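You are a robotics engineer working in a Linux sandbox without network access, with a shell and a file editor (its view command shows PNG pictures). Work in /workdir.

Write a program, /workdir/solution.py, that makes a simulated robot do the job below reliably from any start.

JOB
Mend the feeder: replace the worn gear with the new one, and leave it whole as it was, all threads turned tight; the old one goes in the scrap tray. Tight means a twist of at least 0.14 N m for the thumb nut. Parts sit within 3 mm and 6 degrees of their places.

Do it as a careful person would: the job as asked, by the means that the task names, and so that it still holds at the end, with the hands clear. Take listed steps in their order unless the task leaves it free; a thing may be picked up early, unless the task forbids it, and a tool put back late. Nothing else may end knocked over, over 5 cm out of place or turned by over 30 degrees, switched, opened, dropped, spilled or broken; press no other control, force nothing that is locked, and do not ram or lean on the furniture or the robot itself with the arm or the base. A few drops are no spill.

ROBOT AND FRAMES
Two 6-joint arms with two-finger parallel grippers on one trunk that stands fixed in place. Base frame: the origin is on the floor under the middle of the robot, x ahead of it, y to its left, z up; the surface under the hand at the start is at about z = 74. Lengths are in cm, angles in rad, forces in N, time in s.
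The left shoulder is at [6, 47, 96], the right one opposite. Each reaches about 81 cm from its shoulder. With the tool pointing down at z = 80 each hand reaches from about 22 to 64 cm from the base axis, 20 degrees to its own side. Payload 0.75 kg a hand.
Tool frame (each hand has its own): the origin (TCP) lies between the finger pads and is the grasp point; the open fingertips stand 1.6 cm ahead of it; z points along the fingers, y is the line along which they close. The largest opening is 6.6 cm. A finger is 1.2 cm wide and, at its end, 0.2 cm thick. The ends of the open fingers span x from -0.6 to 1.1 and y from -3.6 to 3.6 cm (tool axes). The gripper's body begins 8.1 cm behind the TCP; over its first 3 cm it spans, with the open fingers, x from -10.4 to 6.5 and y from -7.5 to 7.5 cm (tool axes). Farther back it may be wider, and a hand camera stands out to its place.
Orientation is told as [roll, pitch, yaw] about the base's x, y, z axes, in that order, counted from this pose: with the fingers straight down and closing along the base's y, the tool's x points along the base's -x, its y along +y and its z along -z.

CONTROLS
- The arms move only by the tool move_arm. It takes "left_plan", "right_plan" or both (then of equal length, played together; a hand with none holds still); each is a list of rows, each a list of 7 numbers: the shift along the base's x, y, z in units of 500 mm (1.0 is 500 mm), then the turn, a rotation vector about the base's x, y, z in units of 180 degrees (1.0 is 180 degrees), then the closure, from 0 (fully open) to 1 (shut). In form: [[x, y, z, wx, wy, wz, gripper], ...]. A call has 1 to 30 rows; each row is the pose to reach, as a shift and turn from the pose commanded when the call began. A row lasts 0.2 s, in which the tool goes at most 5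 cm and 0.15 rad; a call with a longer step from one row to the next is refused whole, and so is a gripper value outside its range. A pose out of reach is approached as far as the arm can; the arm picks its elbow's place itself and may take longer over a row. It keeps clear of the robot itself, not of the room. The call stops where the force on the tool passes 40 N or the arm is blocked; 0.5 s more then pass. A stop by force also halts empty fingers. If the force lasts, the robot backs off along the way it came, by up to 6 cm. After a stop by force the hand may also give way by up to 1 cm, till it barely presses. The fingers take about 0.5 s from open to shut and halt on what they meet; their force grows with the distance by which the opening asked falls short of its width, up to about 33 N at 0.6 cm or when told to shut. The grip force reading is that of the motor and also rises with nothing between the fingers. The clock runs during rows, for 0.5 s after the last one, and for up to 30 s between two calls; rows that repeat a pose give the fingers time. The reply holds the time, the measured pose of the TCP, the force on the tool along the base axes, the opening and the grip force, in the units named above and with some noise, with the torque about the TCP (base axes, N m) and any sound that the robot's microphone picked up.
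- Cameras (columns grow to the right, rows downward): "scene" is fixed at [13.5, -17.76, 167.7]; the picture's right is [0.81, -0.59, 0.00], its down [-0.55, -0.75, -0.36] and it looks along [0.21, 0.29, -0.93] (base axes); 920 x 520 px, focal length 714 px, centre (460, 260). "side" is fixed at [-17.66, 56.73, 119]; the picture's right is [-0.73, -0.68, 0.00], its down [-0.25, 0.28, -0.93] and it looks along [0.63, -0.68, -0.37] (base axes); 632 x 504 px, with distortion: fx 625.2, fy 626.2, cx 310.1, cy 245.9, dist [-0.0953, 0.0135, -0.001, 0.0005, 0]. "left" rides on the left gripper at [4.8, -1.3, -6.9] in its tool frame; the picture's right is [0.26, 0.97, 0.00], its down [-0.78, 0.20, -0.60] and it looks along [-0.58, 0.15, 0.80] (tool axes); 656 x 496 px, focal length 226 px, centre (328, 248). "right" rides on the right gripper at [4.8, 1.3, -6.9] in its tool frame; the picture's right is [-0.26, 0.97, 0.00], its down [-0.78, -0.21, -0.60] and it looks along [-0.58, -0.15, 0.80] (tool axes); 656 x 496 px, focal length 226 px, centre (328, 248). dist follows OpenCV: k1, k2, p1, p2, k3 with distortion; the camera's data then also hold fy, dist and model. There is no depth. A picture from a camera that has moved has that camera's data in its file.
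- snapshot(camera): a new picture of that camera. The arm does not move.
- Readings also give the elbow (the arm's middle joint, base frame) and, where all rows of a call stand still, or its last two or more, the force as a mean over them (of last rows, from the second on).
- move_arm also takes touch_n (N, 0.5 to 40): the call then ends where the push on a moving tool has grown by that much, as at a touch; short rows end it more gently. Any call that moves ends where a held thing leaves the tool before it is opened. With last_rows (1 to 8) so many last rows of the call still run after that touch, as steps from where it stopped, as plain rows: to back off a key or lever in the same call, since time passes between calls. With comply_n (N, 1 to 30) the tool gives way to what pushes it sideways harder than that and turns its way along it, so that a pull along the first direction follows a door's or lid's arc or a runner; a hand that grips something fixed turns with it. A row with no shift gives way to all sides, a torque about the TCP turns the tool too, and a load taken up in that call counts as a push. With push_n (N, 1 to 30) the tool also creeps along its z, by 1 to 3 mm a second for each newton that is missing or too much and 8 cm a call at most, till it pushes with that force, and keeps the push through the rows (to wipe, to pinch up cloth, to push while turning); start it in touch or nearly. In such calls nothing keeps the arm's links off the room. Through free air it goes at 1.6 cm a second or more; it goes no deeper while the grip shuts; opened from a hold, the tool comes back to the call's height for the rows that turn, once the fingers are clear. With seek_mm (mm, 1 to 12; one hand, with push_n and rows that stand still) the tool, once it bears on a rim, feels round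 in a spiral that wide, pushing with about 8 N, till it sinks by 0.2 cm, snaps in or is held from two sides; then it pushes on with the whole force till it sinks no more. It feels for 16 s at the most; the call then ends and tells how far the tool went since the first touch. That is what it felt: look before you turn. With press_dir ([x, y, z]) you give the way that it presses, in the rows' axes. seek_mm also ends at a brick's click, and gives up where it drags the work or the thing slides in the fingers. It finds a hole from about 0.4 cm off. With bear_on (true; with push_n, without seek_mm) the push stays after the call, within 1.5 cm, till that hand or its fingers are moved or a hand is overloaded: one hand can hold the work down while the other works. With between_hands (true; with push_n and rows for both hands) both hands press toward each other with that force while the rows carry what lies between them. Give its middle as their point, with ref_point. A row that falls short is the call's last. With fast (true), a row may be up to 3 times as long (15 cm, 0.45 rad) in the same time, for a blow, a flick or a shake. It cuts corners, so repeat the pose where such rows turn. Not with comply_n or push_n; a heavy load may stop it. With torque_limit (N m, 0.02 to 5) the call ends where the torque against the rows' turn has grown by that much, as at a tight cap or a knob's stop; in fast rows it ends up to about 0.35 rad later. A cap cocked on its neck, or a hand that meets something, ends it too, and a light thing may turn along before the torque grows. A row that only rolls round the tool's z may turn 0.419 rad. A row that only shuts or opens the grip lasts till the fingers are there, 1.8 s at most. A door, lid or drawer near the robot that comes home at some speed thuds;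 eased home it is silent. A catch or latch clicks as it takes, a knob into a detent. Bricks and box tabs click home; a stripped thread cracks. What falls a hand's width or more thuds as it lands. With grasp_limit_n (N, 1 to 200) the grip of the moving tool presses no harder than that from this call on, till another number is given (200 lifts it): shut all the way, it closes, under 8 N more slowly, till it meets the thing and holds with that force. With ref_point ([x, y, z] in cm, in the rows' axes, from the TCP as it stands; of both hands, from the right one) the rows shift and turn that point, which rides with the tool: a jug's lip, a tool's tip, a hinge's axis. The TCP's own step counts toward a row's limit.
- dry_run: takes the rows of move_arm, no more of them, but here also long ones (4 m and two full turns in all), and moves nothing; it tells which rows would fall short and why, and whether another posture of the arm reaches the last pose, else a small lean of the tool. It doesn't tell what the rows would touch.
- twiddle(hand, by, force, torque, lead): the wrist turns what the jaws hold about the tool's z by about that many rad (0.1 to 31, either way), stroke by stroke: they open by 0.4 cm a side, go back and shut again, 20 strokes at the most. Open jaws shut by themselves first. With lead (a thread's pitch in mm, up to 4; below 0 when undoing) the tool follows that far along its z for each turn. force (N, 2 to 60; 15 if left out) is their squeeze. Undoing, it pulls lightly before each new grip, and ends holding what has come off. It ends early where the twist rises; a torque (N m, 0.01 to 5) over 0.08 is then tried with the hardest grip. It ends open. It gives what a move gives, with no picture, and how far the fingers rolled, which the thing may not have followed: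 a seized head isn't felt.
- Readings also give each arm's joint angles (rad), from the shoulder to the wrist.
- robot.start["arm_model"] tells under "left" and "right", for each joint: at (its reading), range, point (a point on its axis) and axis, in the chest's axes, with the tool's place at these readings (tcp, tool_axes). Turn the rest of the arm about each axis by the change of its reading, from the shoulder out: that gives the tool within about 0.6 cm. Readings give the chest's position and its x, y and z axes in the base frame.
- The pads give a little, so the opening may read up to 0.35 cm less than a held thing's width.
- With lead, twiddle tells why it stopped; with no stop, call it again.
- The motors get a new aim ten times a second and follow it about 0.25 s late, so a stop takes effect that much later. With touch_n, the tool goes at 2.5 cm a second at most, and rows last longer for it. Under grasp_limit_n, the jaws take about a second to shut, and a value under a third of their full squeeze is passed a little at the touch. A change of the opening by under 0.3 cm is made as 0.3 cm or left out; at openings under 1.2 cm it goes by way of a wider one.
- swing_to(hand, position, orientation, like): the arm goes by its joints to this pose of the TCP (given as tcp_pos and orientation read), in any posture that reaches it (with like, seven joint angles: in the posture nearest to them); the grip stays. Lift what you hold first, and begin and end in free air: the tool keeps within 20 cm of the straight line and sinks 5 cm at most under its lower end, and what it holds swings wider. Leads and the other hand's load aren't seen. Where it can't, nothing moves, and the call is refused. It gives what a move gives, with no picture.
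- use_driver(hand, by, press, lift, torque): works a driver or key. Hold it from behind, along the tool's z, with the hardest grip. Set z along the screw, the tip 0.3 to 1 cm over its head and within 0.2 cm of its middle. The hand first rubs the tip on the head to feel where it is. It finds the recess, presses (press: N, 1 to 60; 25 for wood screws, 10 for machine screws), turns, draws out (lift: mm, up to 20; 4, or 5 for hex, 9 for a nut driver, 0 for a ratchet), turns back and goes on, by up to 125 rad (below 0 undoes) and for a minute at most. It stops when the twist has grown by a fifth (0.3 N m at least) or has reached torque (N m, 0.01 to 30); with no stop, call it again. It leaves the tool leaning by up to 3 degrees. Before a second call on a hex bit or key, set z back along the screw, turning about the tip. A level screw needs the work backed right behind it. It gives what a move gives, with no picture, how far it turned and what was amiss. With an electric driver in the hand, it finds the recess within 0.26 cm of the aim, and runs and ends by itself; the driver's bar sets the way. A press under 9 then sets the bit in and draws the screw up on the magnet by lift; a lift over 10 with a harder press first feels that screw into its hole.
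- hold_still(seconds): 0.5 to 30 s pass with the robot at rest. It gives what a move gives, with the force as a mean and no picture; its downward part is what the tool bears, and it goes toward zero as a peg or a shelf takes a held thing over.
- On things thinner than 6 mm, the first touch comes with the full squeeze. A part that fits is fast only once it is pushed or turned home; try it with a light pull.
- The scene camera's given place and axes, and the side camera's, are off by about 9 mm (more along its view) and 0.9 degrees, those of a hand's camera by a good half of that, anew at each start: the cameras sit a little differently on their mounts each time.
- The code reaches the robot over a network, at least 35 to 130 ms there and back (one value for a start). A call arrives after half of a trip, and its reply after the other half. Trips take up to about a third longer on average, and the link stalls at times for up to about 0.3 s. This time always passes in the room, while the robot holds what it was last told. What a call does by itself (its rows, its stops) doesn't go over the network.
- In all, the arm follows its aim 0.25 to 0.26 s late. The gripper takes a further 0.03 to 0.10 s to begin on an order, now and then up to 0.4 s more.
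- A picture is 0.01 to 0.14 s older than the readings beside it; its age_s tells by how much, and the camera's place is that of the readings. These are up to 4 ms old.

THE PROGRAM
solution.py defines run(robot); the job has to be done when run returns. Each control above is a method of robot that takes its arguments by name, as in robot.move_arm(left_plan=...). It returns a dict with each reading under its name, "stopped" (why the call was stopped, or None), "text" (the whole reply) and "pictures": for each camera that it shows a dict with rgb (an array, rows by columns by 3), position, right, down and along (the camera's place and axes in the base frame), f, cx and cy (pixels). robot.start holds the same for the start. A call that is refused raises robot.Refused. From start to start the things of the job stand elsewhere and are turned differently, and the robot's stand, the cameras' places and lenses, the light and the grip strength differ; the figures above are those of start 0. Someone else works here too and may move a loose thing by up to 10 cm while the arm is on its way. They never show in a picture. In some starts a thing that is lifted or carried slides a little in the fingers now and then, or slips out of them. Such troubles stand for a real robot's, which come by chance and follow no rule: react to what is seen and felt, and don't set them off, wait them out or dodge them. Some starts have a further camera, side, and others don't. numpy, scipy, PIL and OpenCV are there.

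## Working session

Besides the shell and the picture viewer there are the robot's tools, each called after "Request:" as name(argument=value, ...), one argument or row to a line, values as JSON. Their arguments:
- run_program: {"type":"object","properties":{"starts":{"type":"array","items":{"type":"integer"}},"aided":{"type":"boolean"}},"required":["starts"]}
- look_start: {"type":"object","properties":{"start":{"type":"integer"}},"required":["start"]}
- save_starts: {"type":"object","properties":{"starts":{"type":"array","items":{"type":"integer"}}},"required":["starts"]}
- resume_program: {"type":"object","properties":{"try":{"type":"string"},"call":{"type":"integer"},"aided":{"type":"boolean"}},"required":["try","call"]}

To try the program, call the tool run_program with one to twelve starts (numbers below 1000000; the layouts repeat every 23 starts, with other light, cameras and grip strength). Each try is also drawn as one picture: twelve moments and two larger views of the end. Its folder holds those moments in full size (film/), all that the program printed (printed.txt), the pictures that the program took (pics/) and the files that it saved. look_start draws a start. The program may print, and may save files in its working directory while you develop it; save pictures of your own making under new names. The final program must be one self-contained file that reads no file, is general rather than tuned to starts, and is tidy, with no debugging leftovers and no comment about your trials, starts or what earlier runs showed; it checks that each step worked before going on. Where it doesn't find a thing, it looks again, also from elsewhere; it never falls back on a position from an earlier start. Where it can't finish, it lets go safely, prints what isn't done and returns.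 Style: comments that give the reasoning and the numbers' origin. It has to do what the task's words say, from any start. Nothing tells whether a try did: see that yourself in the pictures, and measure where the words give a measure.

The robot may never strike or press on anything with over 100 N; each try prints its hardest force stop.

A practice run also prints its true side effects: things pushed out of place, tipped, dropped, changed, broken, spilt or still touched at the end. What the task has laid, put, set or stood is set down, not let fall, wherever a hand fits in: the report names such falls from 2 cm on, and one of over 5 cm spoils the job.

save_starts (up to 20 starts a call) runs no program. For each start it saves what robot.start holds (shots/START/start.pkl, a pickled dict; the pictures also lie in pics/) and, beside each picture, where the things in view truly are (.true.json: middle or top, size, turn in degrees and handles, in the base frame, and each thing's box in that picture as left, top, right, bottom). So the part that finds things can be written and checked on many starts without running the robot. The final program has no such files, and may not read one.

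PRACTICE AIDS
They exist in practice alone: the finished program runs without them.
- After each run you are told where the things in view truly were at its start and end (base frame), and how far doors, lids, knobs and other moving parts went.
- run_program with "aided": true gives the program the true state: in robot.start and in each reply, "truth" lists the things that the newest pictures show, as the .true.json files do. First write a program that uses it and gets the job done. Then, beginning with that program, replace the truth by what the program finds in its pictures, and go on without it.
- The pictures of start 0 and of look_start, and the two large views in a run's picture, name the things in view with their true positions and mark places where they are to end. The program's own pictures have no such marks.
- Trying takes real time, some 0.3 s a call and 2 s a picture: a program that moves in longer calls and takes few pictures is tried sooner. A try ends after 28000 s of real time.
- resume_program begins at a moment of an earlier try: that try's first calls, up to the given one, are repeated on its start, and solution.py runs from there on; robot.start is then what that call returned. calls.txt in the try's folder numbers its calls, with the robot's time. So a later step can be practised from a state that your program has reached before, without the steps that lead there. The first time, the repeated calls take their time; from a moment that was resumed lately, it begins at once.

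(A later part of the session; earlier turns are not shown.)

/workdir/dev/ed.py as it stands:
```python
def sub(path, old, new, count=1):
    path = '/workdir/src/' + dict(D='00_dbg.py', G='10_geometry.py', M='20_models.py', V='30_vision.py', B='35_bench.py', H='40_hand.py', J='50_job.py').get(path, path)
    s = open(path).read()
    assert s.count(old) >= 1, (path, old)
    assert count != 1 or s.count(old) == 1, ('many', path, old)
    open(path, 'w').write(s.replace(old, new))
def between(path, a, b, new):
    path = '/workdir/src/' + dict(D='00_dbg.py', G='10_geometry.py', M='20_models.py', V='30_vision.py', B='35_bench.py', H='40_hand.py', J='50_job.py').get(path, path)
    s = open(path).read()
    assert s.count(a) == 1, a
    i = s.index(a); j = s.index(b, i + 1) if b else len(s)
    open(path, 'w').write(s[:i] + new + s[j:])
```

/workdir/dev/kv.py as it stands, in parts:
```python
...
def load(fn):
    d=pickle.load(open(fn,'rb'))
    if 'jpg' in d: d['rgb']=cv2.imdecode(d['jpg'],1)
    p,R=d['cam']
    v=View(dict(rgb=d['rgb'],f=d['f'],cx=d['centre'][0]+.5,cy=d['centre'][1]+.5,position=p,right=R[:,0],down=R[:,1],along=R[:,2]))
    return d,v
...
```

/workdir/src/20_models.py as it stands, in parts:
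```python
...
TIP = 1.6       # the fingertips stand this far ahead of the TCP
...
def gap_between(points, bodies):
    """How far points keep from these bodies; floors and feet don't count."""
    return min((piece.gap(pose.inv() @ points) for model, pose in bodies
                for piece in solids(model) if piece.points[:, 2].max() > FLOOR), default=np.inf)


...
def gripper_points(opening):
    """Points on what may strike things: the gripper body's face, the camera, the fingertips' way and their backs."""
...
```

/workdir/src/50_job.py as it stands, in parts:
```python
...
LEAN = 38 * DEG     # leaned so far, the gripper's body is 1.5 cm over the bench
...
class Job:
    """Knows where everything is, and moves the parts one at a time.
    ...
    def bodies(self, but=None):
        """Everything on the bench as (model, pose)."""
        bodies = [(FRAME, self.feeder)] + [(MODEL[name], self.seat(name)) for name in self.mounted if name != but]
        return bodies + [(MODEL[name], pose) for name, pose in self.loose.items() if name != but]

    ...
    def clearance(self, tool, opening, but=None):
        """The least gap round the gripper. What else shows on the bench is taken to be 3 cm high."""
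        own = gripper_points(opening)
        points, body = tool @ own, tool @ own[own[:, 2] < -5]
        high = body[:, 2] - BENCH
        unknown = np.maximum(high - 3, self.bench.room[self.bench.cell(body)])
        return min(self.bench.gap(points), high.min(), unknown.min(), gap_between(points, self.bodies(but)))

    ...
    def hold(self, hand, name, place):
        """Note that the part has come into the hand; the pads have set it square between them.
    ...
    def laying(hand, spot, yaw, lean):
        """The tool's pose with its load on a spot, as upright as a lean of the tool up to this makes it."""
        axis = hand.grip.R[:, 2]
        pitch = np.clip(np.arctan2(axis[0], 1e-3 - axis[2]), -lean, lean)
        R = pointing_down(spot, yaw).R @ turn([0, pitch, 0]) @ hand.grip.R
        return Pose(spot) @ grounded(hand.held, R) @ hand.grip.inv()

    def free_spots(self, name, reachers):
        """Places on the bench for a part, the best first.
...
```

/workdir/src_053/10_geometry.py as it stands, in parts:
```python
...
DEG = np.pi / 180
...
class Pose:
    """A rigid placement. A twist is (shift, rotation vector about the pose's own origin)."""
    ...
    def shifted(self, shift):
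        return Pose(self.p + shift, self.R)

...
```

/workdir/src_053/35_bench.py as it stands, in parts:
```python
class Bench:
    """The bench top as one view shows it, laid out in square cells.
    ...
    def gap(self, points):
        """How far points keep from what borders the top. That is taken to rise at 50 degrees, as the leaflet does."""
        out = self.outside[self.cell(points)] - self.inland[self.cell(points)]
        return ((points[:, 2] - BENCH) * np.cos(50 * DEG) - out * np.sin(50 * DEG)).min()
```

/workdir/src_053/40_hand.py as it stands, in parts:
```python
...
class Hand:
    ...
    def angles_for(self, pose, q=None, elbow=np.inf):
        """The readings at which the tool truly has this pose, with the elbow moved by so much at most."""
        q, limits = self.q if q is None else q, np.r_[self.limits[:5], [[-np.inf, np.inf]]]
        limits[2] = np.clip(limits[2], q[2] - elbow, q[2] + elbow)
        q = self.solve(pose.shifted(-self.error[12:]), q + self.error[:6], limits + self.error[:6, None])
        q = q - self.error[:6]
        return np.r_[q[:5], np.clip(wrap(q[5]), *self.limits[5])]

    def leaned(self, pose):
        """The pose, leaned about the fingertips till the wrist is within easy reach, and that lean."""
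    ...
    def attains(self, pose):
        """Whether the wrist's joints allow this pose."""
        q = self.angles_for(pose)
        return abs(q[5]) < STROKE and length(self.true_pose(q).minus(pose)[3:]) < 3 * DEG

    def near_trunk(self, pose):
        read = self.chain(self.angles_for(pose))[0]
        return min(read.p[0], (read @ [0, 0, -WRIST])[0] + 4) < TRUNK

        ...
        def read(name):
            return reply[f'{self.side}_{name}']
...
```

View /workdir/runs/055_start2064/film.png

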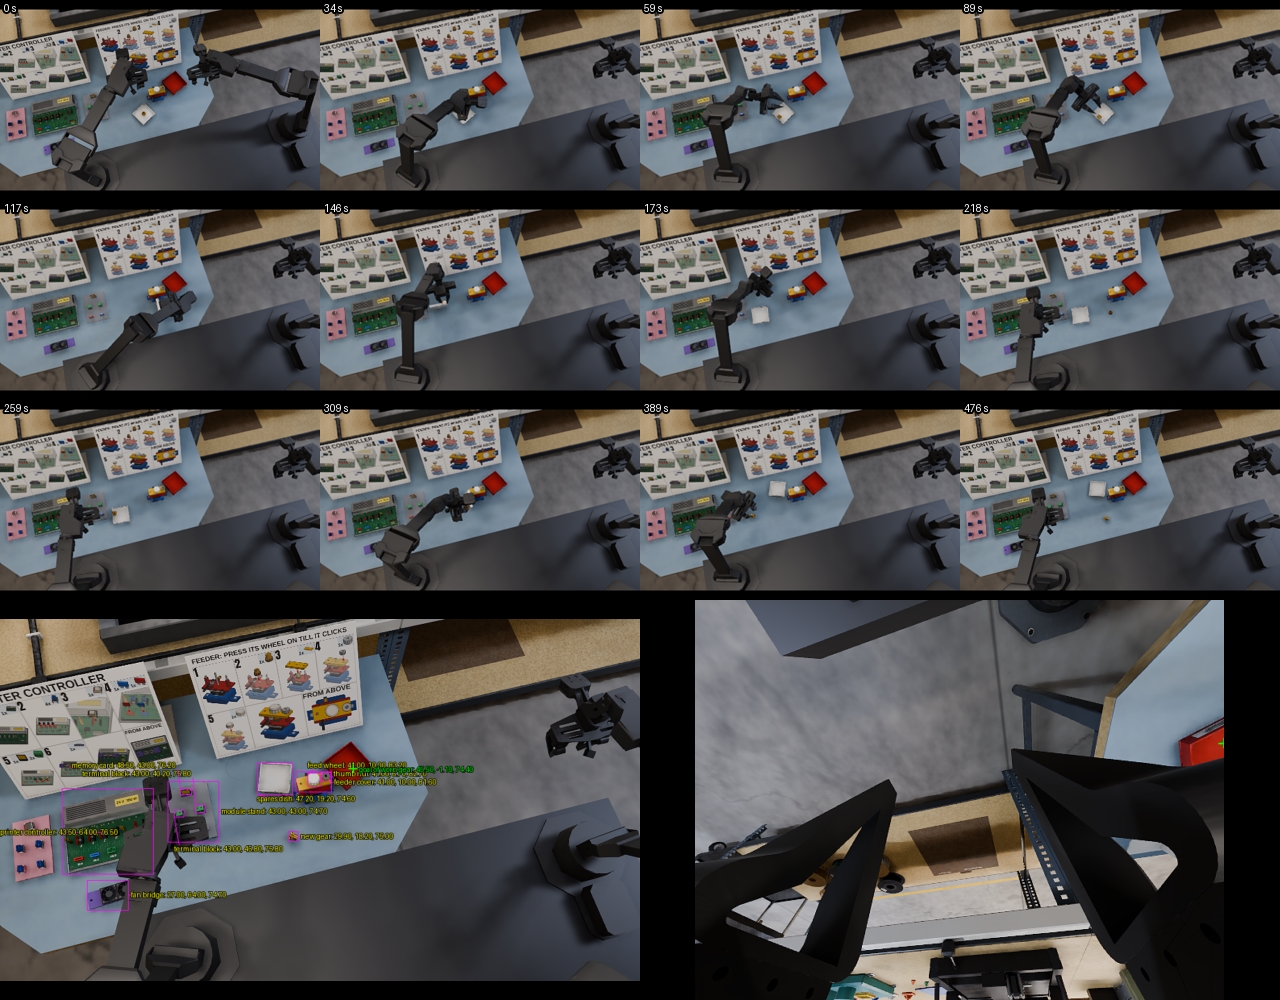

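```bash
cd /workdir; ls runs/055_start2064/k0*.pkl | head -34 | xargs -n1 basename | tr '\n' ' '; python3 dev/kv.py v/p2064b.png 4 0.72 - runs/055_start2064/k00[89]*.pkl runs/055_start2064/k01[01]*.pkl runs/055_start2064/k02[2-5]*.pkl; for s in 2070 2066 2067 2060 2061; do echo "== $s"; grep -A1 'DROP\|^shut\|MISHAP\|REPLAN\|^stance\|sight new\|sight dish\|^lay' runs/055_start$s/log.txt | grep -v '^--\|^   step\|^fixed\|^MOVE\|^PIC\|^held\|^sight' | cut -c1-125 | sed 's/est-true.*yaw/yaw/; s/ off .* w / w /'; done
```

```text
k001_scene.pkl k002_calib.pkl k003_calib.pkl k004_new_pick_up.pkl k005_new_pick_up.pkl k006_scene.pkl k007_new_pick_up.pkl k008_new_pick_up.pkl k009_new_pick_up.pkl k010_new_lay_aside.pkl k011_new_lay_aside.pkl k012_new_lay_aside.pkl k013_new_lay_aside.pkl k014_new_set_down.pkl k015_new_pick_up.pkl k016_new_pick_up.pkl k017_scene.pkl k018_new_pick_up.pkl k019_new_pick_up.pkl k020_scene.pkl k021_new_pick_up.pkl k022_new_pick_up.pkl k023_new_pick_up.pkl k024_new_lay_aside.pkl k025_new_set_down.pkl k026_new_pick_up.pkl k027_new_pick_up.pkl k028_scene.pkl k029_new_pick_up.pkl k030_new_pick_up.pkl k031_new_pick_up.pkl k032_new_lay_aside.pkl k033_new_set_down.pkl k034_new_pick_up.pkl == 2070
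      TRUE dish [-12.1   8.4  -0. ] yaw -53.00 tilt 0 est tilt 0.00
      TRUE new [-12.1    8.4    0.41] yaw -53.00 tilt 0 est tilt 0.00
stance new yaw -89.78 lean 0.00 to axis 0.00 room 1.85 cost 0.00
shut #27 p [-12.26   8.01   1.73] w 1.48 q2 1.85 lead [ 2 -9  1 -1 -
DROP new [-2.53 -1.44  0.  ] 5.43 60.00
MISHAP the new gear was dropped #33
      TRUE dish [-12.    8.5  -0. ] yaw -53.00 tilt 0 est tilt 0.00
      TRUE new [-11.3   12.2    0.41] yaw -71.00 tilt 0 est tilt 0.00
stance new yaw -89.78 lean 0.00 to axis 0.00 room 0.50 cost 6.00
shut #57 p [-11.22  11.78   1.7 ] w 1.46 q2 1.97 lead [-3 -7 -9  
DROP new [-0.55 -2.57  0.  ] 6.55 45.00
MISHAP the new gear was dropped #65
      TRUE dish [-12.    8.5  -0. ] yaw -54.00 tilt 0 est tilt 0.00
      TRUE new [-14.9    8.1    0.41] yaw -27.00 tilt 90 est tilt 0.00
stance new yaw -89.78 lean 0.00 to axis 0.00 room 0.50 cost 6.00
REPLAN True -8.92 0.15
stance new yaw 152.83 lean 38.00 to axis 94.72 room 0.19 cost 28.49
shut #93 p [-15.53   8.15   2.09] w 1.96 q2 1.32 lead [  5 -11  
lay new [-11.25  -2.95   0.  ] -89.78 lean 0.00 tilt 90.00 margin 2.00 True room 5.84 ways [50.88]
stance new yaw -179.64 lean 5.00 to axis 91.00 room 1.51 cost 17.15
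shut #130 p [-10.98  -3.34   0.32] w 1.96 q2 1.26 lead [ -3 -10 -10
lay new [-6.25 18.05  0.  ] -179.78 lean 38.00 tilt 53.13 margin 0.70 True room 5.66 ways [37.86]
stance new yaw -163.76 lean 38.00 to axis 58.00 room 1.38 cost 13.24
shut #165 p [-5.14 18.17  0.72] w 1.96 q2 1.53 lead [ -3  -8 -12  
lay new [-5.25 16.05  0.  ] 0.22 lean 38.00 tilt 21.14 margin 2.00 False room 5.20 ways [39.9]
stance new yaw 0.22 lean 0.00 to axis 0.00 room 2.99 cost 0.00
shut #205 p [-4.96 15.8   1.25] w 1.46 q2 1.90 lead [ 3 -7 -5 -9  
DROP new [0.46 2.4  0.  ] 4.85 60.00
MISHAP the new gear was dropped #212
      TRUE dish [-12.1   8.4  -0. ] yaw -54.00 tilt 0 est tilt 0.00
      TRUE new [-13.     6.6    0.41] yaw -180.00 tilt 103 est tilt 0.00
stance new yaw 30.22 lean 0.00 to axis 0.00 room 1.17 cost 2.52
REPLAN True -9.22 0.15
stance new yaw -87.67 lean 38.00 to axis 58.00 room 0.20 cost 20.30
shut #242 p [-12.99   6.26   1.12] w 1.96 q2 2.25 lead [ -2  -5 -1
lay new [-7.25 17.05  0.  ] 0.22 lean 38.00 tilt 19.33 margin 2.00 False room 4.42 ways [37.74]
NOTE 244 left stopped in row 6 (left hand): the held thing left the tool; the commanded pose is now the measured one ['stoppe
MISHAP the new gear slipped out of the fingers #244
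      TRUE dish [-12.1   8.2  -0. ] yaw -54.00 tilt 0 est tilt 0.00
      TRUE new [-12.8    4.2    0.41] yaw 74.00 tilt 0 est tilt 0.00
stance new yaw 0.22 lean 0.00 to axis 0.00 room 0.50 cost 6.00
shut #268 p [-12.64   4.1    1.7 ] w 1.46 q2 1.71 lead [ 2 -6 -5  2  1
DROP new [2.21 2.7  0.  ] 3.69 70.00
MISHAP the new gear was dropped #277
      TRUE dish [-12.2   8.2  -0. ] yaw -54.00 tilt 0 est tilt 0.00
      TRUE new [-7.4  18.1   0.01] yaw -91.00 tilt 0 est tilt 0.00
stance new yaw 0.22 lean 0.00 to axis 0.00 room 2.90 cost 0.00
shut #301 p [-7.38 18.11  1.27] w 1.48 q2 2.04 lead [ 3 -7 -2  0  1 
lay new [-11.25  -1.95   0.  ] -89.78 lean 0.29 tilt 0.00 margin 2.00 False room 4.51 ways [50.31]
== 2066
      TRUE dish [-10.9  12.7  -0. ] yaw -53.00 tilt 0 est tilt 0.00
      TRUE new [-10.9   12.7    0.41] yaw -53.00 tilt 0 est tilt 0.00
stance new yaw -90.53 lean 0.00 to axis 0.00 room 1.90 cost 0.00
shut #27 p [-10.97  12.47   1.77] w 1.48 q2 2.00 lead [ 1 -7 -7  3
DROP new [-1.77 -2.31  0.  ] 5.20 60.00
MISHAP the new gear was dropped #37
      TRUE dish [-10.9  12.7  -0. ] yaw -53.00 tilt 0 est tilt 0.00
      TRUE new [-11.1   10.6    0.41] yaw 24.00 tilt 103 est tilt 0.00
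stance new yaw -90.53 lean 0.00 to axis 0.00 room 0.99 cost 3.04
REPLAN True -6.23 0.15
stance new yaw 94.93 lean 38.00 to axis 58.00 room 0.60 cost 17.95
shut #65 p [-11.05  10.67   0.83] w 1.97 q2 2.29 lead [ -4  -6  -6
lay new [-1.34 15.47  0.  ] -180.53 lean 38.00 tilt 20.29 margin 0.70 False room 4.80 ways [43.66]
stance new yaw 179.47 lean 0.00 to axis 0.00 room 2.83 cost 0.00
shut #101 p [-1.59 15.58  1.3 ] w 1.48 q2 1.74 lead [ 2 -9 -3  1 -1  
DROP new [2.64 2.12 0.  ] 4.79 45.00
MISHAP the new gear was dropped #107
      TRUE dish [-10.9  12.7  -0. ] yaw -53.00 tilt 0 est tilt 0.00
      TRUE new [-12.2   15.     0.51] yaw 136.00 tilt 90 est tilt 0.00
stance new yaw 119.47 lean 0.00 to axis 0.00 room 1.05 cost 3.77
REPLAN True -9.21 0.15
stance new yaw 42.57 lean 38.00 to axis 58.00 room -0.06 cost 24.49
shut #135 p [-11.54  15.22   1.56] w 2.03 q2 2.05 lead [ -3   1
lay new [-5.34 20.47  0.  ] -180.53 lean 38.00 tilt 19.63 margin 0.70 False room 4.45 ways [37.7]
stance new yaw 179.47 lean 0.00 to axis 0.00 room 2.61 cost 0.00
shut #171 p [-5.53 20.53  1.32] w 1.48 q2 2.00 lead [-2 -5 -5 -4  
DROP new [-0.05 -2.37  0.  ] 4.61 45.00
MISHAP the new gear was dropped #177
      TRUE dish [-9.3 13.1 -0. ] yaw -33.00 tilt 0 est tilt 0.00
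      TRUE new [-8.4  11.4   0.41] yaw -34.00 tilt 103 est tilt 0.00
stance new yaw 164.47 lean 0.00 to axis 0.00 room 1.15 cost 2.33
REPLAN True -8.10 0.15
stance new yaw -102.89 lean 38.00 to axis 58.00 room 0.30 cost 19.74
shut #206 p [-8.45 11.22  1.04] w 1.94 q2 2.05 lead [ 1 -8 -4 -7 
lay new [ 0.66 12.47  0.  ] 89.47 lean 38.00 tilt 19.95 margin 0.70 False room 4.27 ways [46.84]
stance new yaw 89.47 lean 0.00 to axis 0.00 room 1.76 cost 0.00
shut #244 p [ 0.64 13.29  1.34] w 1.48 q2 1.59 lead [  2 -11  -3  -
DROP new [ 2.74 -0.78  0.  ] 5.57 60.00
MISHAP the new gear was dropped #254
      TRUE dish [-9.3 13.1 -0. ] yaw -33.00 tilt 0 est tilt 0.00
      TRUE new [ 0.2  17.8   0.01] yaw 41.00 tilt 0 est tilt 0.00
stance new yaw 89.47 lean 0.00 to axis 0.00 room 2.44 cost 0.00
shut #279 p [ 0.29 18.03  1.33] w 1.48 q2 1.72 lead [  1 -10  -4  -2
lay new [-4.34 21.47  0.  ] -90.53 lean 0.15 tilt 0.00 margin 2.00 False room 4.80 ways [38.16]
== 2067
      TRUE dish [-10.7   4.2  -0. ] yaw -120.00 tilt 0 est tilt 0.00
      TRUE new [-10.7    4.2    0.41] yaw -120.00 tilt 0 est tilt 0.00
stance new yaw -90.04 lean 0.00 to axis 0.00 room 1.47 cost 0.19
shut #27 p [-10.73   3.99   1.77] w 1.46 q2 1.68 lead [ 3 -8  0  0 -4 -2
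DROP new [-1.86  2.17  0.  ] 6.35 45.00
MISHAP the new gear was dropped #34
      TRUE dish [-10.9   4.3  -0. ] yaw -121.00 tilt 0 est tilt 0.00
      TRUE new [-9.9   0.7   0.41] yaw -96.00 tilt 103 est tilt 0.00
stance new yaw -90.04 lean 0.00 to axis 0.00 room 0.50 cost 6.00
REPLAN True -12.08 0.15
stance new yaw -51.28 lean 38.00 to axis 94.72 room 0.26 cost 28.07
shut #60 p [-12.32   0.62   1.77] w 0.00 q2 2.10 lead [   16    
MISHAP the fingers have no proper hold of the new gear #60
      TRUE dish [-10.9   4.4  -0. ] yaw -122.00 tilt 0 est tilt 0.00
      TRUE new [-10.     1.7    0.41] yaw -44.00 tilt 103 est tilt 0.00
stance new yaw -105.04 lean 0.00 to axis 0.00 room 0.50 cost 6.26
REPLAN True -8.29 0.15
stance new yaw 139.63 lean 19.00 to axis 95.67 room 0.35 cost 27.68
shut #92 p [-10.01   1.92   1.67] w 1.95 q2 1.91 lead [  1 -26
lay new [-11.11  -6.19   0.  ] -90.04 lean 0.00 tilt 90.00 margin 2.00 True room 5.22 ways [52.81]
stance new yaw -6.70 lean 38.00 to axis 58.00 room 1.35 cost 13.42
shut #133 p [-10.54  -6.63   0.63] w 1.92 q2 1.64 lead [  3 -11
lay new [-6.11 14.81  0.  ] -180.04 lean 38.00 tilt 19.57 margin 2.00 False room 6.73 ways [41.34]
stance new yaw 179.96 lean 0.00 to axis 0.00 room 3.01 cost 0.00
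shut #169 p [-6.68 14.66  1.24] w 1.46 q2 1.87 lead [ 1 -7 -7  0  
DROP new [1.73 2.24 0.  ] 5.81 45.00
MISHAP the new gear was dropped #177
      TRUE dish [-10.9   4.4  -0. ] yaw -122.00 tilt 0 est tilt 0.00
      TRUE new [-11.4    5.6    0.41] yaw -140.00 tilt 0 est tilt 0.00
stance new yaw 179.96 lean 0.00 to axis 0.00 room 1.20 cost 1.80
shut #203 p [-11.78   5.64   1.58] w 1.46 q2 1.78 lead [ 1 -7 -4 -2 
DROP new [ 1.89 -1.18  0.  ] 6.31 60.00
MISHAP the new gear was dropped #211
      TRUE dish [-11.6   4.6  -0. ] yaw -115.00 tilt 0 est tilt 0.00
      TRUE new [-13.9    6.5    0.41] yaw 26.00 tilt 0 est tilt 0.00
stance new yaw 179.96 lean 0.00 to axis 0.00 room 0.50 cost 6.00
shut #237 p [-14.07   6.54   1.71] w 1.43 q2 1.88 lead [ 2 -6 -3 
DROP new [0.49 1.73 0.  ] 6.40 45.00
MISHAP the new gear was dropped #248
      TRUE dish [-11.7   4.6  -0. ] yaw -115.00 tilt 0 est tilt 0.00
FAILED the new gear is not to be seen
== 2060
      TRUE new [-12.1    6.9    0.41] yaw -96.00 tilt 0 est tilt 0.00
stance new yaw -90.73 lean 0.00 to axis 0.00 room 1.88 cost 0.00
shut #27 p [-12.13   6.81   1.72] w 1.48 q2 1.17 lead [  2 -10  -6  
DROP new [-1.61  2.17  0.  ] 6.25 45.00
MISHAP the new gear was dropped #34
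      TRUE new [-14.5    6.3    0.41] yaw -78.00 tilt 0 est tilt 0.00
stance new yaw 179.27 lean 0.00 to axis 0.00 room 0.88 cost 5.26
shut #61 p [-14.81   6.74   1.69] w 1.48 q2 1.26 lead [  1 -11  -6
DROP new [-0.41  2.    0.  ] 5.19 45.00
MISHAP the new gear was dropped #68
      TRUE new [-12.8    6.7    0.41] yaw -100.00 tilt 103 est tilt 0.00
stance new yaw -30.73 lean 0.00 to axis 0.00 room 1.59 cost 1.05
REPLAN True -12.31 0.15
stance new yaw 170.96 lean 28.50 to axis 67.50 room 0.85 cost 17.76
shut #99 p [-13.1    7.12   0.93] w 1.95 q2 0.87 lead [ -3 -14  -8 
lay new [-11.62  -3.65   0.  ] -90.73 lean 38.00 tilt 29.37 margin 0.70 True room 4.50 ways [44.8]
stance new yaw -90.73 lean 0.00 to axis 0.00 room 2.71 cost 0.00
shut #139 p [-11.85  -5.02   1.2 ] w 1.48 q2 1.73 lead [  3 -11  -7 
DROP new [-2.15  2.2   0.  ] 3.33 45.00
MISHAP the new gear was dropped #146
      TRUE new [-9.6   6.1   0.41] yaw -147.00 tilt 103 est tilt 0.00
stance new yaw -90.73 lean 0.00 to axis 0.00 room 0.50 cost 6.00
REPLAN True -6.85 0.15
stance new yaw 74.96 lean 38.00 to axis 58.00 room -0.07 cost 24.81
MISHAP the fingers came down on something at the new gear #173
      TRUE new [-9.4   6.4   0.41] yaw -145.00 tilt 103 est tilt 0.00
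stance new yaw -0.73 lean 0.00 to axis 0.00 room 0.80 cost 5.77
REPLAN True -7.45 0.15
stance new yaw -18.88 lean 28.50 to axis 95.27 room 0.69 cost 25.53
shut #205 p [-8.88  6.24  1.73] w 1.95 q2 1.19 lead [  0 -31  -7  -
lay new [-11.62  -5.65   0.  ] -90.73 lean 0.00 tilt 90.00 margin 2.00 True room 4.70 ways [43.11]
stance new yaw -4.42 lean 28.50 to axis 67.50 room 1.50 cost 13.84
shut #243 p [-11.09  -5.66   0.75] w 1.93 q2 1.93 lead [  0 -10
lay new [ -4.62 -13.65   0.  ] -30.73 lean 38.00 tilt 30.16 margin 2.00 True room 6.60 ways [41.83]
stance new yaw -30.73 lean 0.00 to axis 0.00 room 2.65 cost 0.00
shut #281 p [ -4.17 -13.86   1.2 ] w 1.45 q2 1.81 lead [  1 -10  -5
DROP new [-2.59  2.07  0.  ] 5.06 45.00
MISHAP the new gear was dropped #292
      TRUE new [-11.7    4.3    0.41] yaw -174.00 tilt 0 est tilt 0.00
stance new yaw -30.73 lean 0.00 to axis 0.00 room 0.50 cost 6.00
shut #317 p [-11.53   4.35   1.82] w 1.48 q2 1.29 lead [ 3 -6 -8  2
lay new [-11.62  -5.65   0.  ] -90.73 lean 0.34 tilt 0.00 margin 2.00 False room 4.81 ways [43.01]
NOTE 321 right stopped in row 17 (right hand): the held thing left the tool; the commanded pose is now the measured one ['sto
MISHAP the new gear slipped out of the fingers #321
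      TRUE new [-11.1   -6.8    0.01] yaw 124.00 tilt 0 est tilt 0.00
== 2061
      TRUE dish [-8.2  9.8 -0. ] yaw -103.00 tilt 0 est tilt 0.00
      TRUE new [-8.2   9.8   0.41] yaw -103.00 tilt 0 est tilt 0.00
stance new yaw -105.84 lean 0.00 to axis 0.00 room 1.90 cost 0.26
shut #27 p [-8.72  9.36  1.87] w 1.48 q2 2.13 lead [ 2 -5 -4 -5 -2 
DROP new [0.94 2.16 0.  ] 3.88 60.00
MISHAP the new gear was dropped #36
      TRUE dish [-8.2  9.8 -0. ] yaw -104.00 tilt 0 est tilt 0.00
      TRUE new [-8.7  12.7   0.41] yaw 9.00 tilt 103 est tilt 0.00
stance new yaw -90.84 lean 0.00 to axis 0.00 room 0.50 cost 6.00
REPLAN True -9.24 0.15
stance new yaw 36.36 lean 31.92 to axis 67.82 room 0.01 cost 25.97
shut #65 p [-8.28 13.17  1.28] w 1.48 q2 1.93 lead [ 0  4 -8 -5 
lay new [ 1.9  10.05  0.  ] -180.84 lean 38.00 tilt 30.00 margin 0.70 True room 4.53 ways [41.23]
stance new yaw -150.84 lean 0.00 to axis 0.00 room 1.01 cost 3.45
shut #103 p [2.59 9.62 1.18] w 1.47 q2 1.80 lead [  0 -10  -4  -1
DROP new [-2.45 -0.13  0.  ] 2.92 45.00
MISHAP the new gear was dropped #110
      TRUE dish [-7.7  9.1 -0. ] yaw -103.00 tilt 0 est tilt 0.00
      TRUE new [-9.5   6.6   0.41] yaw 177.00 tilt 0 est tilt 0.00
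stance new yaw -165.84 lean 0.00 to axis 0.00 room 0.50 cost 6.26
shut #139 p [-9.61  6.63  1.61] w 1.46 q2 2.05 lead [ 0 -7 -4 -2 -
DROP new [-2.23 -1.81  0.  ] 6.53 45.00
MISHAP the new gear was dropped #146
      TRUE dish [-7.7  9.  -0. ] yaw -103.00 tilt 0 est tilt 0.00
      TRUE new [-8.6   7.3   0.41] yaw -41.00 tilt 0 est tilt 0.00
stance new yaw -105.84 lean 0.00 to axis 0.00 room 1.20 cost 3.11
shut #173 p [-8.62  7.23  1.69] w 1.46 q2 2.05 lead [-2 -9 -2  3 
DROP new [-2.5   0.37  0.  ] 5.61 45.00
MISHAP the new gear was dropped #180
      TRUE dish [-7.7  9.  -0. ] yaw -103.00 tilt 0 est tilt 0.00
      TRUE new [-8.5   7.    0.41] yaw 165.00 tilt 103 est tilt 0.00
stance new yaw -105.84 lean 0.00 to axis 0.00 room 1.14 cost 3.50
REPLAN True -6.97 0.15
stance new yaw 78.41 lean 28.50 to axis 67.50 room 0.95 cost 17.13
shut #210 p [-8.44  7.39  0.65] w 1.95 q2 2.29 lead [ -5  -2 -10 
lay new [ 1.9  10.05  0.  ] -180.84 lean 38.00 tilt 29.54 margin 0.70 True room 4.51 ways [41.32]
stance new yaw -150.84 lean 0.00 to axis 0.00 room 0.92 cost 4.03
shut #246 p [2.71 9.69 1.3 ] w 1.48 q2 1.80 lead [ 4 -7 -9  0 -1 
lay new [ -9.1  -10.95   0.  ] -120.84 lean 0.08 tilt 0.00 margin 2.00 False room 5.13 ways [52.31]
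```

View /workdir/v/p2064b.png

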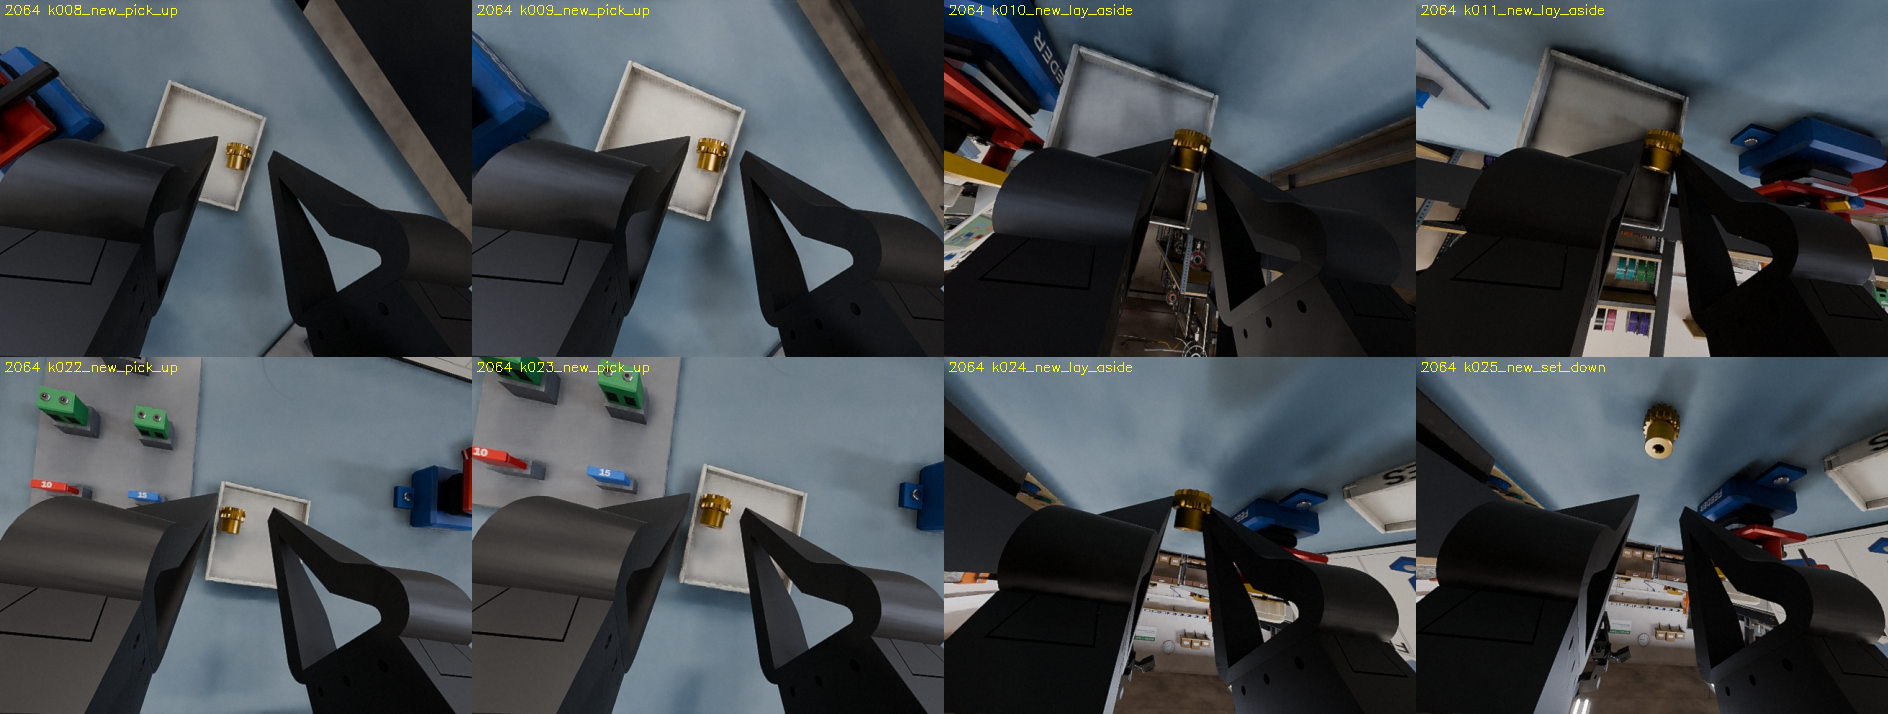

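```bash
cd /workdir; ls runs/055_start2064/k03*.pkl | xargs -n1 basename | tr '\n' ' '; ls shots | head -30 | tr '\n' ' '; ls runs/055_start2064 | grep -v '^k0'; cat dev/xlib.py | head -60; tail -32 runs/055_start2064/log.txt | cut -c1-170
```

```text
k030_new_pick_up.pkl k031_new_pick_up.pkl k032_new_lay_aside.pkl k033_new_set_down.pkl k034_new_pick_up.pkl k035_new_pick_up.pkl 0 1 10 11 12 13 14 15 16 17 18 19 2 20 21 22 3 4 5 6 7 8 9 calls.txt
film
film.png
log.txt
pics
printed.txt
solution.py
import numpy as np, pickle, time
from scipy.spatial.transform import Rotation as Rot
R0=np.diag([-1.,1,-1])
def ori2R(o): return Rot.from_euler('xyz',o).as_matrix()@R0
def RR(yaw=0,pitch=0,roll=0): return ori2R(np.radians([roll,pitch,yaw]))
LOG=[]
class Arm:
    def __init__(s,robot,side,last=None):
        s.r=robot; s.side=side; s.last=last or robot.start; s.g=0.0
    @property
    def p(s): return np.array(s.last[s.side+'_tcp_pos'],float)
    @property
    def R(s): return ori2R(s.last[s.side+'_orientation'])
    @property
    def F(s): return np.array(s.last[s.side+'_wrist_force'],float)
    @property
    def w(s): return s.last[s.side+'_width']
    def rec(s,rep,tag=''):
        s.last=rep
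        d={k:v for k,v in rep.items() if k not in('pictures','arm_model')}
        d['tag']=tag
        LOG.append(d)
        return rep
    def show(s,tag=''):
        l=s.last; k=s.side
        print(f"{tag:14s} t={l['time_s']:.1f} p={l[k+'_tcp_pos']} o={l[k+'_orientation']} F={l[k+'_wrist_force']} T={l[k+'_wrist_torque']} w={l[k+'_width']} gf={l[k+'_grip_force']} stop={l['stopped']}")
    def rel(s,d=(0,0,0),w=(0,0,0),g=None,step=3.0,rstep=0.12,hold=0,n=None,**kw):
        d=np.array(d,float); w=np.array(w,float)
        if g is not None: s.g=g
        if n is None: n=max(1,int(np.ceil(max(np.linalg.norm(d)/step,np.linalg.norm(w)/rstep))))
        rows=[list(d*(i+1)/n/50)+list(w*(i+1)/n/np.pi)+[s.g] for i in range(n)]
        rows+= [rows[-1]]*hold
        rows=[[float(x) for x in r] for r in rows]
        return s.rec(s.r.move_arm(**{s.side+'_plan':rows},**kw))
    def goto(s,p,R,iters=2,**kw):
        for i in range(iters):
            d=np.array(p)-s.p; w=Rot.from_matrix(R@s.R.T).as_rotvec()
            if i and np.linalg.norm(d)<0.05 and np.linalg.norm(w)<0.005: break
            s.rel(d,w,**kw)
        return s.last
    def snap(s,name,cam=None):
        cam=cam or s.side
        rep=s.r.snapshot(camera=cam)
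        pic=rep['pictures'][cam]
        d={k:v for k,v in rep.items() if k!='pictures'}
        pickle.dump(dict(pic=pic,rep=d,side=s.side,cam=cam,R=s.R,p=s.p,last={k:v for k,v in s.last.items() if k!='pictures'}),open(f'x_{name}.pkl','wb'))
        return pic
def save(): pickle.dump(LOG,open('log.pkl','wb'))
def thing(rep,name):
    for t in rep.get('truth',[]):
        if t['name']==name and 'centre' in t: return t
def fk(m,q):
    R=np.eye(3); t=np.zeros(3); ax=[];pt=[]
    for i,j in enumerate((0,1,3,4,5,6)):
        a=np.array(m['axis'][j]); a/=np.linalg.norm(a); p=np.array(m['point'][j])+[0,0,96]
        ax.append(R@a); pt.append(R@p+t)
        r=Rot.from_rotvec(a*(q[i]-m['at'][j])).as_matrix(); t=t+R@(p-r@p); R=R@r
    p=R@(np.array(m['tcp'])+[0,0,96])+t; ax=np.array(ax)
    return R@Rot.from_matrix(np.array(m['tool_axes']).T).as_matrix(),p,np.r_[np.cross(ax,p-np.array(pt)).T,ax.T]
def qof(rep,side): return np.array(rep[side+'_joint angles'])[[0,1,3,4,5,6]]
   step #311 p [-11.09   8.44   3.47] off [ 0.08 -0.2 ] lean [-18.4 -29.8] B 2.7 F [-1  2] tw -0.05 w 3.46 q2 1.75 lead [-3 -2 -8 -6 -6  7]
   step #312 p [-11.16   8.67   2.93] off [0.01 0.03] lean [-18.  -30.4] B 1.9 F [-3  3] tw -0.08 w 3.46 q2 1.75 lead [-2 -6 -7 -8 -2 10]
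   step #313 p [-11.2    8.73   2.52] off [-0.02  0.09] lean [-18.  -30.4] B 3.0 F [-2  2] tw -0.03 w 3.46 q2 1.75 lead [-1 -4 -9 -8 -1  9]
fixed left 6 0.86 127 [-0.11 -0.06 -0.02] [ 0.2  -0.24  0.03]
PIC k035_new_pick_up
   way new 0 -120.89 0 0.64 103 0.42 0 0 [30.53 19.76 75.04] 0.12
   way new 96 -138.58 0 0.48 102 0.30 0 0 [30.32 19.75 74.97] 93.27
   way new 96 -100.02 0 0.49 101 0.26 0 0 [30.65 19.66 74.95] 95.76
   way new 96 55.02 0 0.52 75 0.33 0 0 [30.47 19.63 75.18] 88.63
   way new 96 -121.53 0 0.89 103 0.75 0 0 [30.41 19.6  74.97] 100.35
   way new 180 -120.89 0 0.53 77 0.46 0 0 [30.34 19.57 75.03] 179.91
spot new 1.64 tilt 96.00 [-10.73   9.23   1.08] moved [ 0.05 -0.06  0.05]
      TRUE new [-11.3    8.2    0.01] est-true [ 0.05  0.19 -0.03] yaw -47.00 tilt 103 est tilt 96.00
   step #315 p [-11.04   8.73   2.18] off [0.09 0.15] lean [-18.1 -30.5] B 2.6 F [-3  4] tw -0.05 w 3.46 q2 1.75 lead [  4 -10  -3  -7   7   9]
   step #316 p [-11.04   8.59   1.79] off [0.09 0.01] lean [-18.2 -30.1] B 1.7 F [-1  4] tw -0.09 w 3.46 q2 1.74 lead [  5 -10  -3  -5   4   5]
   step #317 p [-11.1    8.58   1.48] off [ 0.03 -0.  ] lean [-18.1 -30.1] B 2.3 F [-1  4] tw -0.07 w 3.46 q2 1.74 lead [  4 -11  -2  -5   6   3]
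   step #318 p [-11.05   8.36   1.18] off [ 0.08 -0.23] lean [-18.3 -29.5] B 2.3 F [ 1 -1] tw -0.04 w 3.46 q2 1.74 lead [ 4 -7 -3 -4 -4  1]
   step #319 p [-11.1    8.49   0.94] off [ 0.03 -0.1 ] lean [-18.2 -29.8] B 3.2 F [0 2] tw -0.03 w 3.46 q2 1.74 lead [ 4 -8 -1 -4 -1  3]
   step #320 p [-11.11   8.47   0.82] off [ 0.02 -0.12] lean [-18.2 -29.8] B 3.0 F [0 0] tw -0.02 w 3.46 q2 1.74 lead [ 4 -7  0 -7 -2  1]
   step #321 p [-11.15   8.49   0.76] off [-0.02 -0.1 ] lean [-18.4 -29.9] B 1.2 F [ 1 -1] tw -0.04 w 3.46 q2 1.74 lead [ 2 -9  0 -4 -4  0]
shut #322 p [-11.18   8.57   0.79] off [-0.05 -0.01] lean [-18.4 -30.1] B 1.6 F [0 1] tw -0.07 w 1.97 q2 1.74 lead [ 2 -9  0 -4  0  0]
   step #323 p [-10.71   9.17   1.47] off [0.46 0.6 ] lean [-29.6 -48.7] B -4.5 F [ 2 -6] tw 0.07 w 1.97 q2 1.75 lead [  2 -34   0  -1  -4  -4]
   step #324 p [-10.77   9.28   1.83] off [0.41 0.7 ] lean [-29.3 -48.9] B -5.2 F [ 2 -3] tw 0.04 w 1.97 q2 1.75 lead [  1 -36   0   0  -4  -9]
FAILED there is no room on the bench
   step #325 p [-10.82   9.29   1.62] off [0.35 0.69] lean [-29.5 -48.8] B 2.7 F [0 1] tw 0.07 w 1.97 q2 1.75 lead [ 1 -8 -5 -2 -7 -5]
   step #326 p [-10.86   9.4    1.4 ] off [0.31 0.8 ] lean [-29.6 -48.7] B 2.3 F [-1  2] tw 0.08 w 1.97 q2 1.75 lead [ 1 -7 -5 -5  0  0]
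   step #327 p [-10.91   9.5    1.07] off [0.27 0.91] lean [-29.6 -48.7] B 3.0 F [-2  5] tw 0.01 w 1.97 q2 1.75 lead [ 2 -8 -6 -9  6  4]
   step #328 p [-10.81   9.4    1.06] off [0.36 0.8 ] lean [-29.8 -48.5] B 9.6 F [-2  4] tw -0.03 w 1.97 q2 1.75 lead [  0   0 -11  -6  10   4]
open #330 p [-11.27   8.69   0.76] off  lean [-18.4 -30.2] B -2.1 F [0 1] tw 0.03 w 2.86 q2 1.75 lead [  0 -23  -9  -3   0   1]
   step #331 p [-11.21   8.67   1.21] off [ 0.06 -0.02] lean [-18.5 -30.3] B -3.9 F [0 1] tw 0.01 w 2.86 q2 1.75 lead [  0 -34  -7  -1   2  -5]
   step #332 p [-11.2    8.61   1.66] off [ 0.07 -0.08] lean [-18.6 -30.2] B -4.7 F [1 0] tw 0.03 w 2.86 q2 1.75 lead [ -1 -35  -5   2   2  -7]
   step #333 p [-11.13   8.45   2.17] off [ 0.14 -0.23] lean [-18.6 -29.9] B -5.0 F [ 2 -4] tw 0.05 w 2.86 q2 1.75 lead [  0 -29  -3   1  -1  -6]
```

```bash
cd /workdir; grep -l "lay_aside" dev/*.py | head; sed -n 1,60p dev/e48.py; grep -n "sight dish\|sight tray" runs/055_start2060/log.txt | head -5
```

```text
dev/e1.py
dev/final_034.py
dev/final_042.py
dev/final_043.py
dev/final_046.py
dev/final_053.py
dev/j3.py
dev/l1.py
dev/x_dish.py
dev/x_tip.py
from ed import *
# --- the trunk: the robot is asked
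sub('H', '''TRUNK = 26.0        # least x of a low, upright tool: the robot guards its trunk from 25.3 on
''', '''TRUNK = 26.0        # a low, upright tool is free beyond this x; the robot's guard of its trunk begins at 21 to 25
''')
between('H', '    def leaned(self, pose):', '    def way_to(self, places):', '''    def leaned(self, pose):
        """The pose, leaned about the fingertips till the wrist is within easy reach, and that lean."""
        shoulder = self.shoulder + self.error[12:]
        axis = unit(np.cross(UP, shoulder - pose.p))
        for lean in np.arange(60) * DEG:
            tool = pose.turned(turn(axis * lean), [0, 0, TIP])
            if length(tool @ [0, 0, -WRIST] - shoulder) < EASY_REACH:
                break
        return tool, lean

    def attains(self, pose):
        """Whether the wrist's joints allow this pose."""
        q = self.angles_for(pose)
        return abs(q[5]) < STROKE and length(self.true_pose(q).minus(pose)[3:]) < 3 * DEG

    def near_trunk(self, pose):
        read = self.chain(self.angles_for(pose))[0]
        return min(read.p[0], (read @ [0, 0, -WRIST])[0] + 4) < TRUNK

    def reaches(self, pose):
        return self.leaned(pose)[1] == 0 and self.attains(pose) and not self.near_trunk(pose)

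    def allowed(self, pose):
        """Whether the robot would let the tool come down to this pose. Near the trunk a dry run tells."""
        if not self.near_trunk(pose):
            return True
        origin, above = self.chain(self.command)[0], self.angles_for(pose.shifted(UP * CARRY))
        way = [*np.linspace(self.command, above, 9)[1:], self.angles_for(pose, above)]
        rows = [np.r_[self.chain(q)[0].minus(origin) / ROW_UNITS, self.closure].tolist() for q in way]
        text = self.robot.dry_run(**{self.side + '_plan': rows})['text']
        LOG('DRY', pose.p, 'yaw', pose.yaw / DEG, 'lean', 180 - pose.tilt / DEG, text[:200])  #dbg
        return "robot's body" not in text

''')
sub('J', '''CARRY = 11.4        # height of fingertips or a part's foot on the way: the whole feeder is 10 high
''', '')
sub('H', '''STROKE = 2.85 ''', '''CARRY = 11.4        # height of fingertips or a part's foot on the way: the whole feeder is 10 high
STROKE = 2.85 ''')
sub('J', '''        """The best of these tool poses, leaned as far as the reach asks.
''', '''        """The best of these tool poses, leaned as far as the reach asks, or away from the trunk.
''')
sub('J', '''        best = min((hand.leaned(tool)[0] for tool in tools), key=cost)
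''', '''        leans = (0, 12, 24) if hand.near_trunk(tools[0]) else (0,)      # each 6 degrees gain about 1 cm there
        tools = [hand.leaned(tool.turned(turn([0, lean * DEG, 0]), [0, 0, TIP]))[0] for lean in leans for tool in tools]
        best = next(filter(hand.allowed, sorted(tools, key=cost)), None)
        if best is None:
            raise Mishap(f'the place for the {title(name)} is too near the trunk')
''')
sub('J', '''        It is looked at twice on the way down. If it lies otherwise than thought, the hand stays empty for a new plan.
''', '''        It is looked at twice on the way down. If the plan doesn't suit how it lies, the hand stays empty for a new one.
''')
sub('J', '''            if angle_between(self.loose[name].R[:, 2], place.R[:, 2]) > 15 * DEG:
                self.tried.pop()
                return
            tool = self.loose[name] @ place.inv() @ plan
3:sight tray ['0.86 [ 1.   12.64]', '0.86 [ 1.01 12.65]', '0.35 [ 0.25 12.32]']
4:sight dish ['0.77 [-11.94   7.01]', '0.77 [-11.94   7.01]', '0.24 [-11.37  10.61]', '0.18 [-1.23 31.7 ]', '0.17 [-1.24 31.7 ]']
62:sight dish ['0.82 [-11.98   7.02]', '0.82 [-11.98   7.02]', '0.34 [-11.58  10.14]', '-0.17 [12.61 36.78]']
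127:sight dish ['0.82 [-12.     7.07]', '0.82 [-12.     7.07]', '0.37 [-11.58  10.27]', '-0.19 [12.61 36.79]']
266:sight dish ['0.82 [-12.     7.09]', '0.82 [-12.     7.09]', '0.45 [-13.37   7.26]', '0.39 [-11.66   9.66]', '-0.18 [12.62 36.75]']
```

```bash
cd /workdir; cat > dev/e57.py <<'EOF'
import sys, glob, pickle, types
sys.argv=['x']; __name__='kv'
exec(open('/workdir/dev/kv.py').read())
exec(''.join(open(f).read() for f in sorted(glob.glob('/workdir/src/[45]*.py'))))
start=pickle.load(open('/workdir/shots/17/start.pkl','rb'))
robot=types.SimpleNamespace(start=start, Refused=Exception)
job=Job(robot)
d,v=load('/workdir/runs/055_start2064/k028_scene.pkl'); job.bench=Bench(v)
d,v=load('/workdir/runs/055_start2064/k035_new_pick_up.pkl')
job.feeder=Pose(*d['F']); job.loose={k:Pose(*p) for k,p in d['loose'].items()}
hand=job.hands[0]; hand.q=d['q']; hand.error=d['error']; hand.width=1.97
tool=hand.pose; tool=tool.shifted(job.feeder.p+[-11.18,8.57,0.79]-tool@[0,0,TIP]); hand.q=hand.angles_for(tool)
job.hold(hand,'new',job.loose['new'])
job.blocked=[job.feeder.p+p for p in ([-11.69,-.25,0],[1.31,11.75,0],[-1.69,17.75,0])]
print('grip',hand.grip.p,hand.grip.tilt/DEG, hand.q)
spots=job.free_spots('new',[hand]); print((spots[:40:5]-job.feeder.p)[:,:2])
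for spot in spots[:1]:
  for yaw in job.across+np.radians(range(-150,181,30)):
    ts=[job.laying(hand,spot,yaw,l) for l in (LEAN,.7*LEAN,0)]
    print(round(yaw/DEG),[(round(job.clearance(t,2.8),2),hand.leaned(t)[1]==0,hand.attains(t),hand.near_trunk(t)) for t in ts])
t=ts[-1]; pts=t@gripper_points(2.8); own=gripper_points(2.8)
print(job.bench.gap(pts), gap_between(pts,job.bodies()), pts[:,2].min())
import cv2
cv2.imwrite('/workdir/v/b57.png',cv2.resize((job.bench.bare*127+job.bench.top*127).astype('u1'),None,fx=2,fy=2))
EOF
python3 dev/e57.py 2>&1 | sed 's/np.float64//g; s/np.//g'
```

```text
grip [-0.8   0.    1.91] 121.97263386900998 [ 1.15  0.71  1.73  2.62 -1.2  -0.57]
[[-6.69  5.75]
 [-7.69  4.75]
 [-7.69  6.75]
 [-8.69 -6.25]
 [-7.69 -8.25]
 [-7.69  8.75]
 [-7.69 -9.25]
 [-8.69  8.75]]
-240 [((1.5), True_, True, False_), ((1.97), True_, False, False_), ((0.14), True_, False, False_)]
-210 [((0.0), True_, True, False_), ((2.14), True_, True, False_), ((0.14), True_, False, False_)]
-180 [((0.75), True_, True, True_), ((1.87), True_, True, False_), ((0.14), True_, False, False_)]
-150 [((0.0), True_, True, False_), ((0.3), True_, True, False_), ((0.06), True_, False, False_)]
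-120 [((0.11), True_, True, False_), ((0.14), True_, True, False_), ((-0.11), True_, False, False_)]
-90 [((-0.4), True_, True, False_), ((-0.18), True_, True, False_), ((0.1), True_, False, False_)]
-60 [((-0.28), True_, False_, False_), ((-0.22), True_, False_, False_), ((0.84), True_, False_, False_)]
-30 [((-0.18), True_, False, False_), ((-0.11), True_, False, False_), ((0.84), True_, False, False_)]
0 [((-0.4), True_, False, False_), ((-0.18), True_, False, False_), ((0.76), True_, False, False_)]
30 [((-0.02), True_, False, False_), ((-0.24), True_, False, False_), ((0.03), True_, False, False_)]
60 [((0.22), True_, False, False_), ((0.57), True_, False, False_), ((0.27), True_, False, False_)]
90 [((1.8), True_, True, False_), ((1.51), True_, False, False_), ((0.1), True_, False, False_)]
11.075225060263156 0.10168317459625631 75.1413180140711
```

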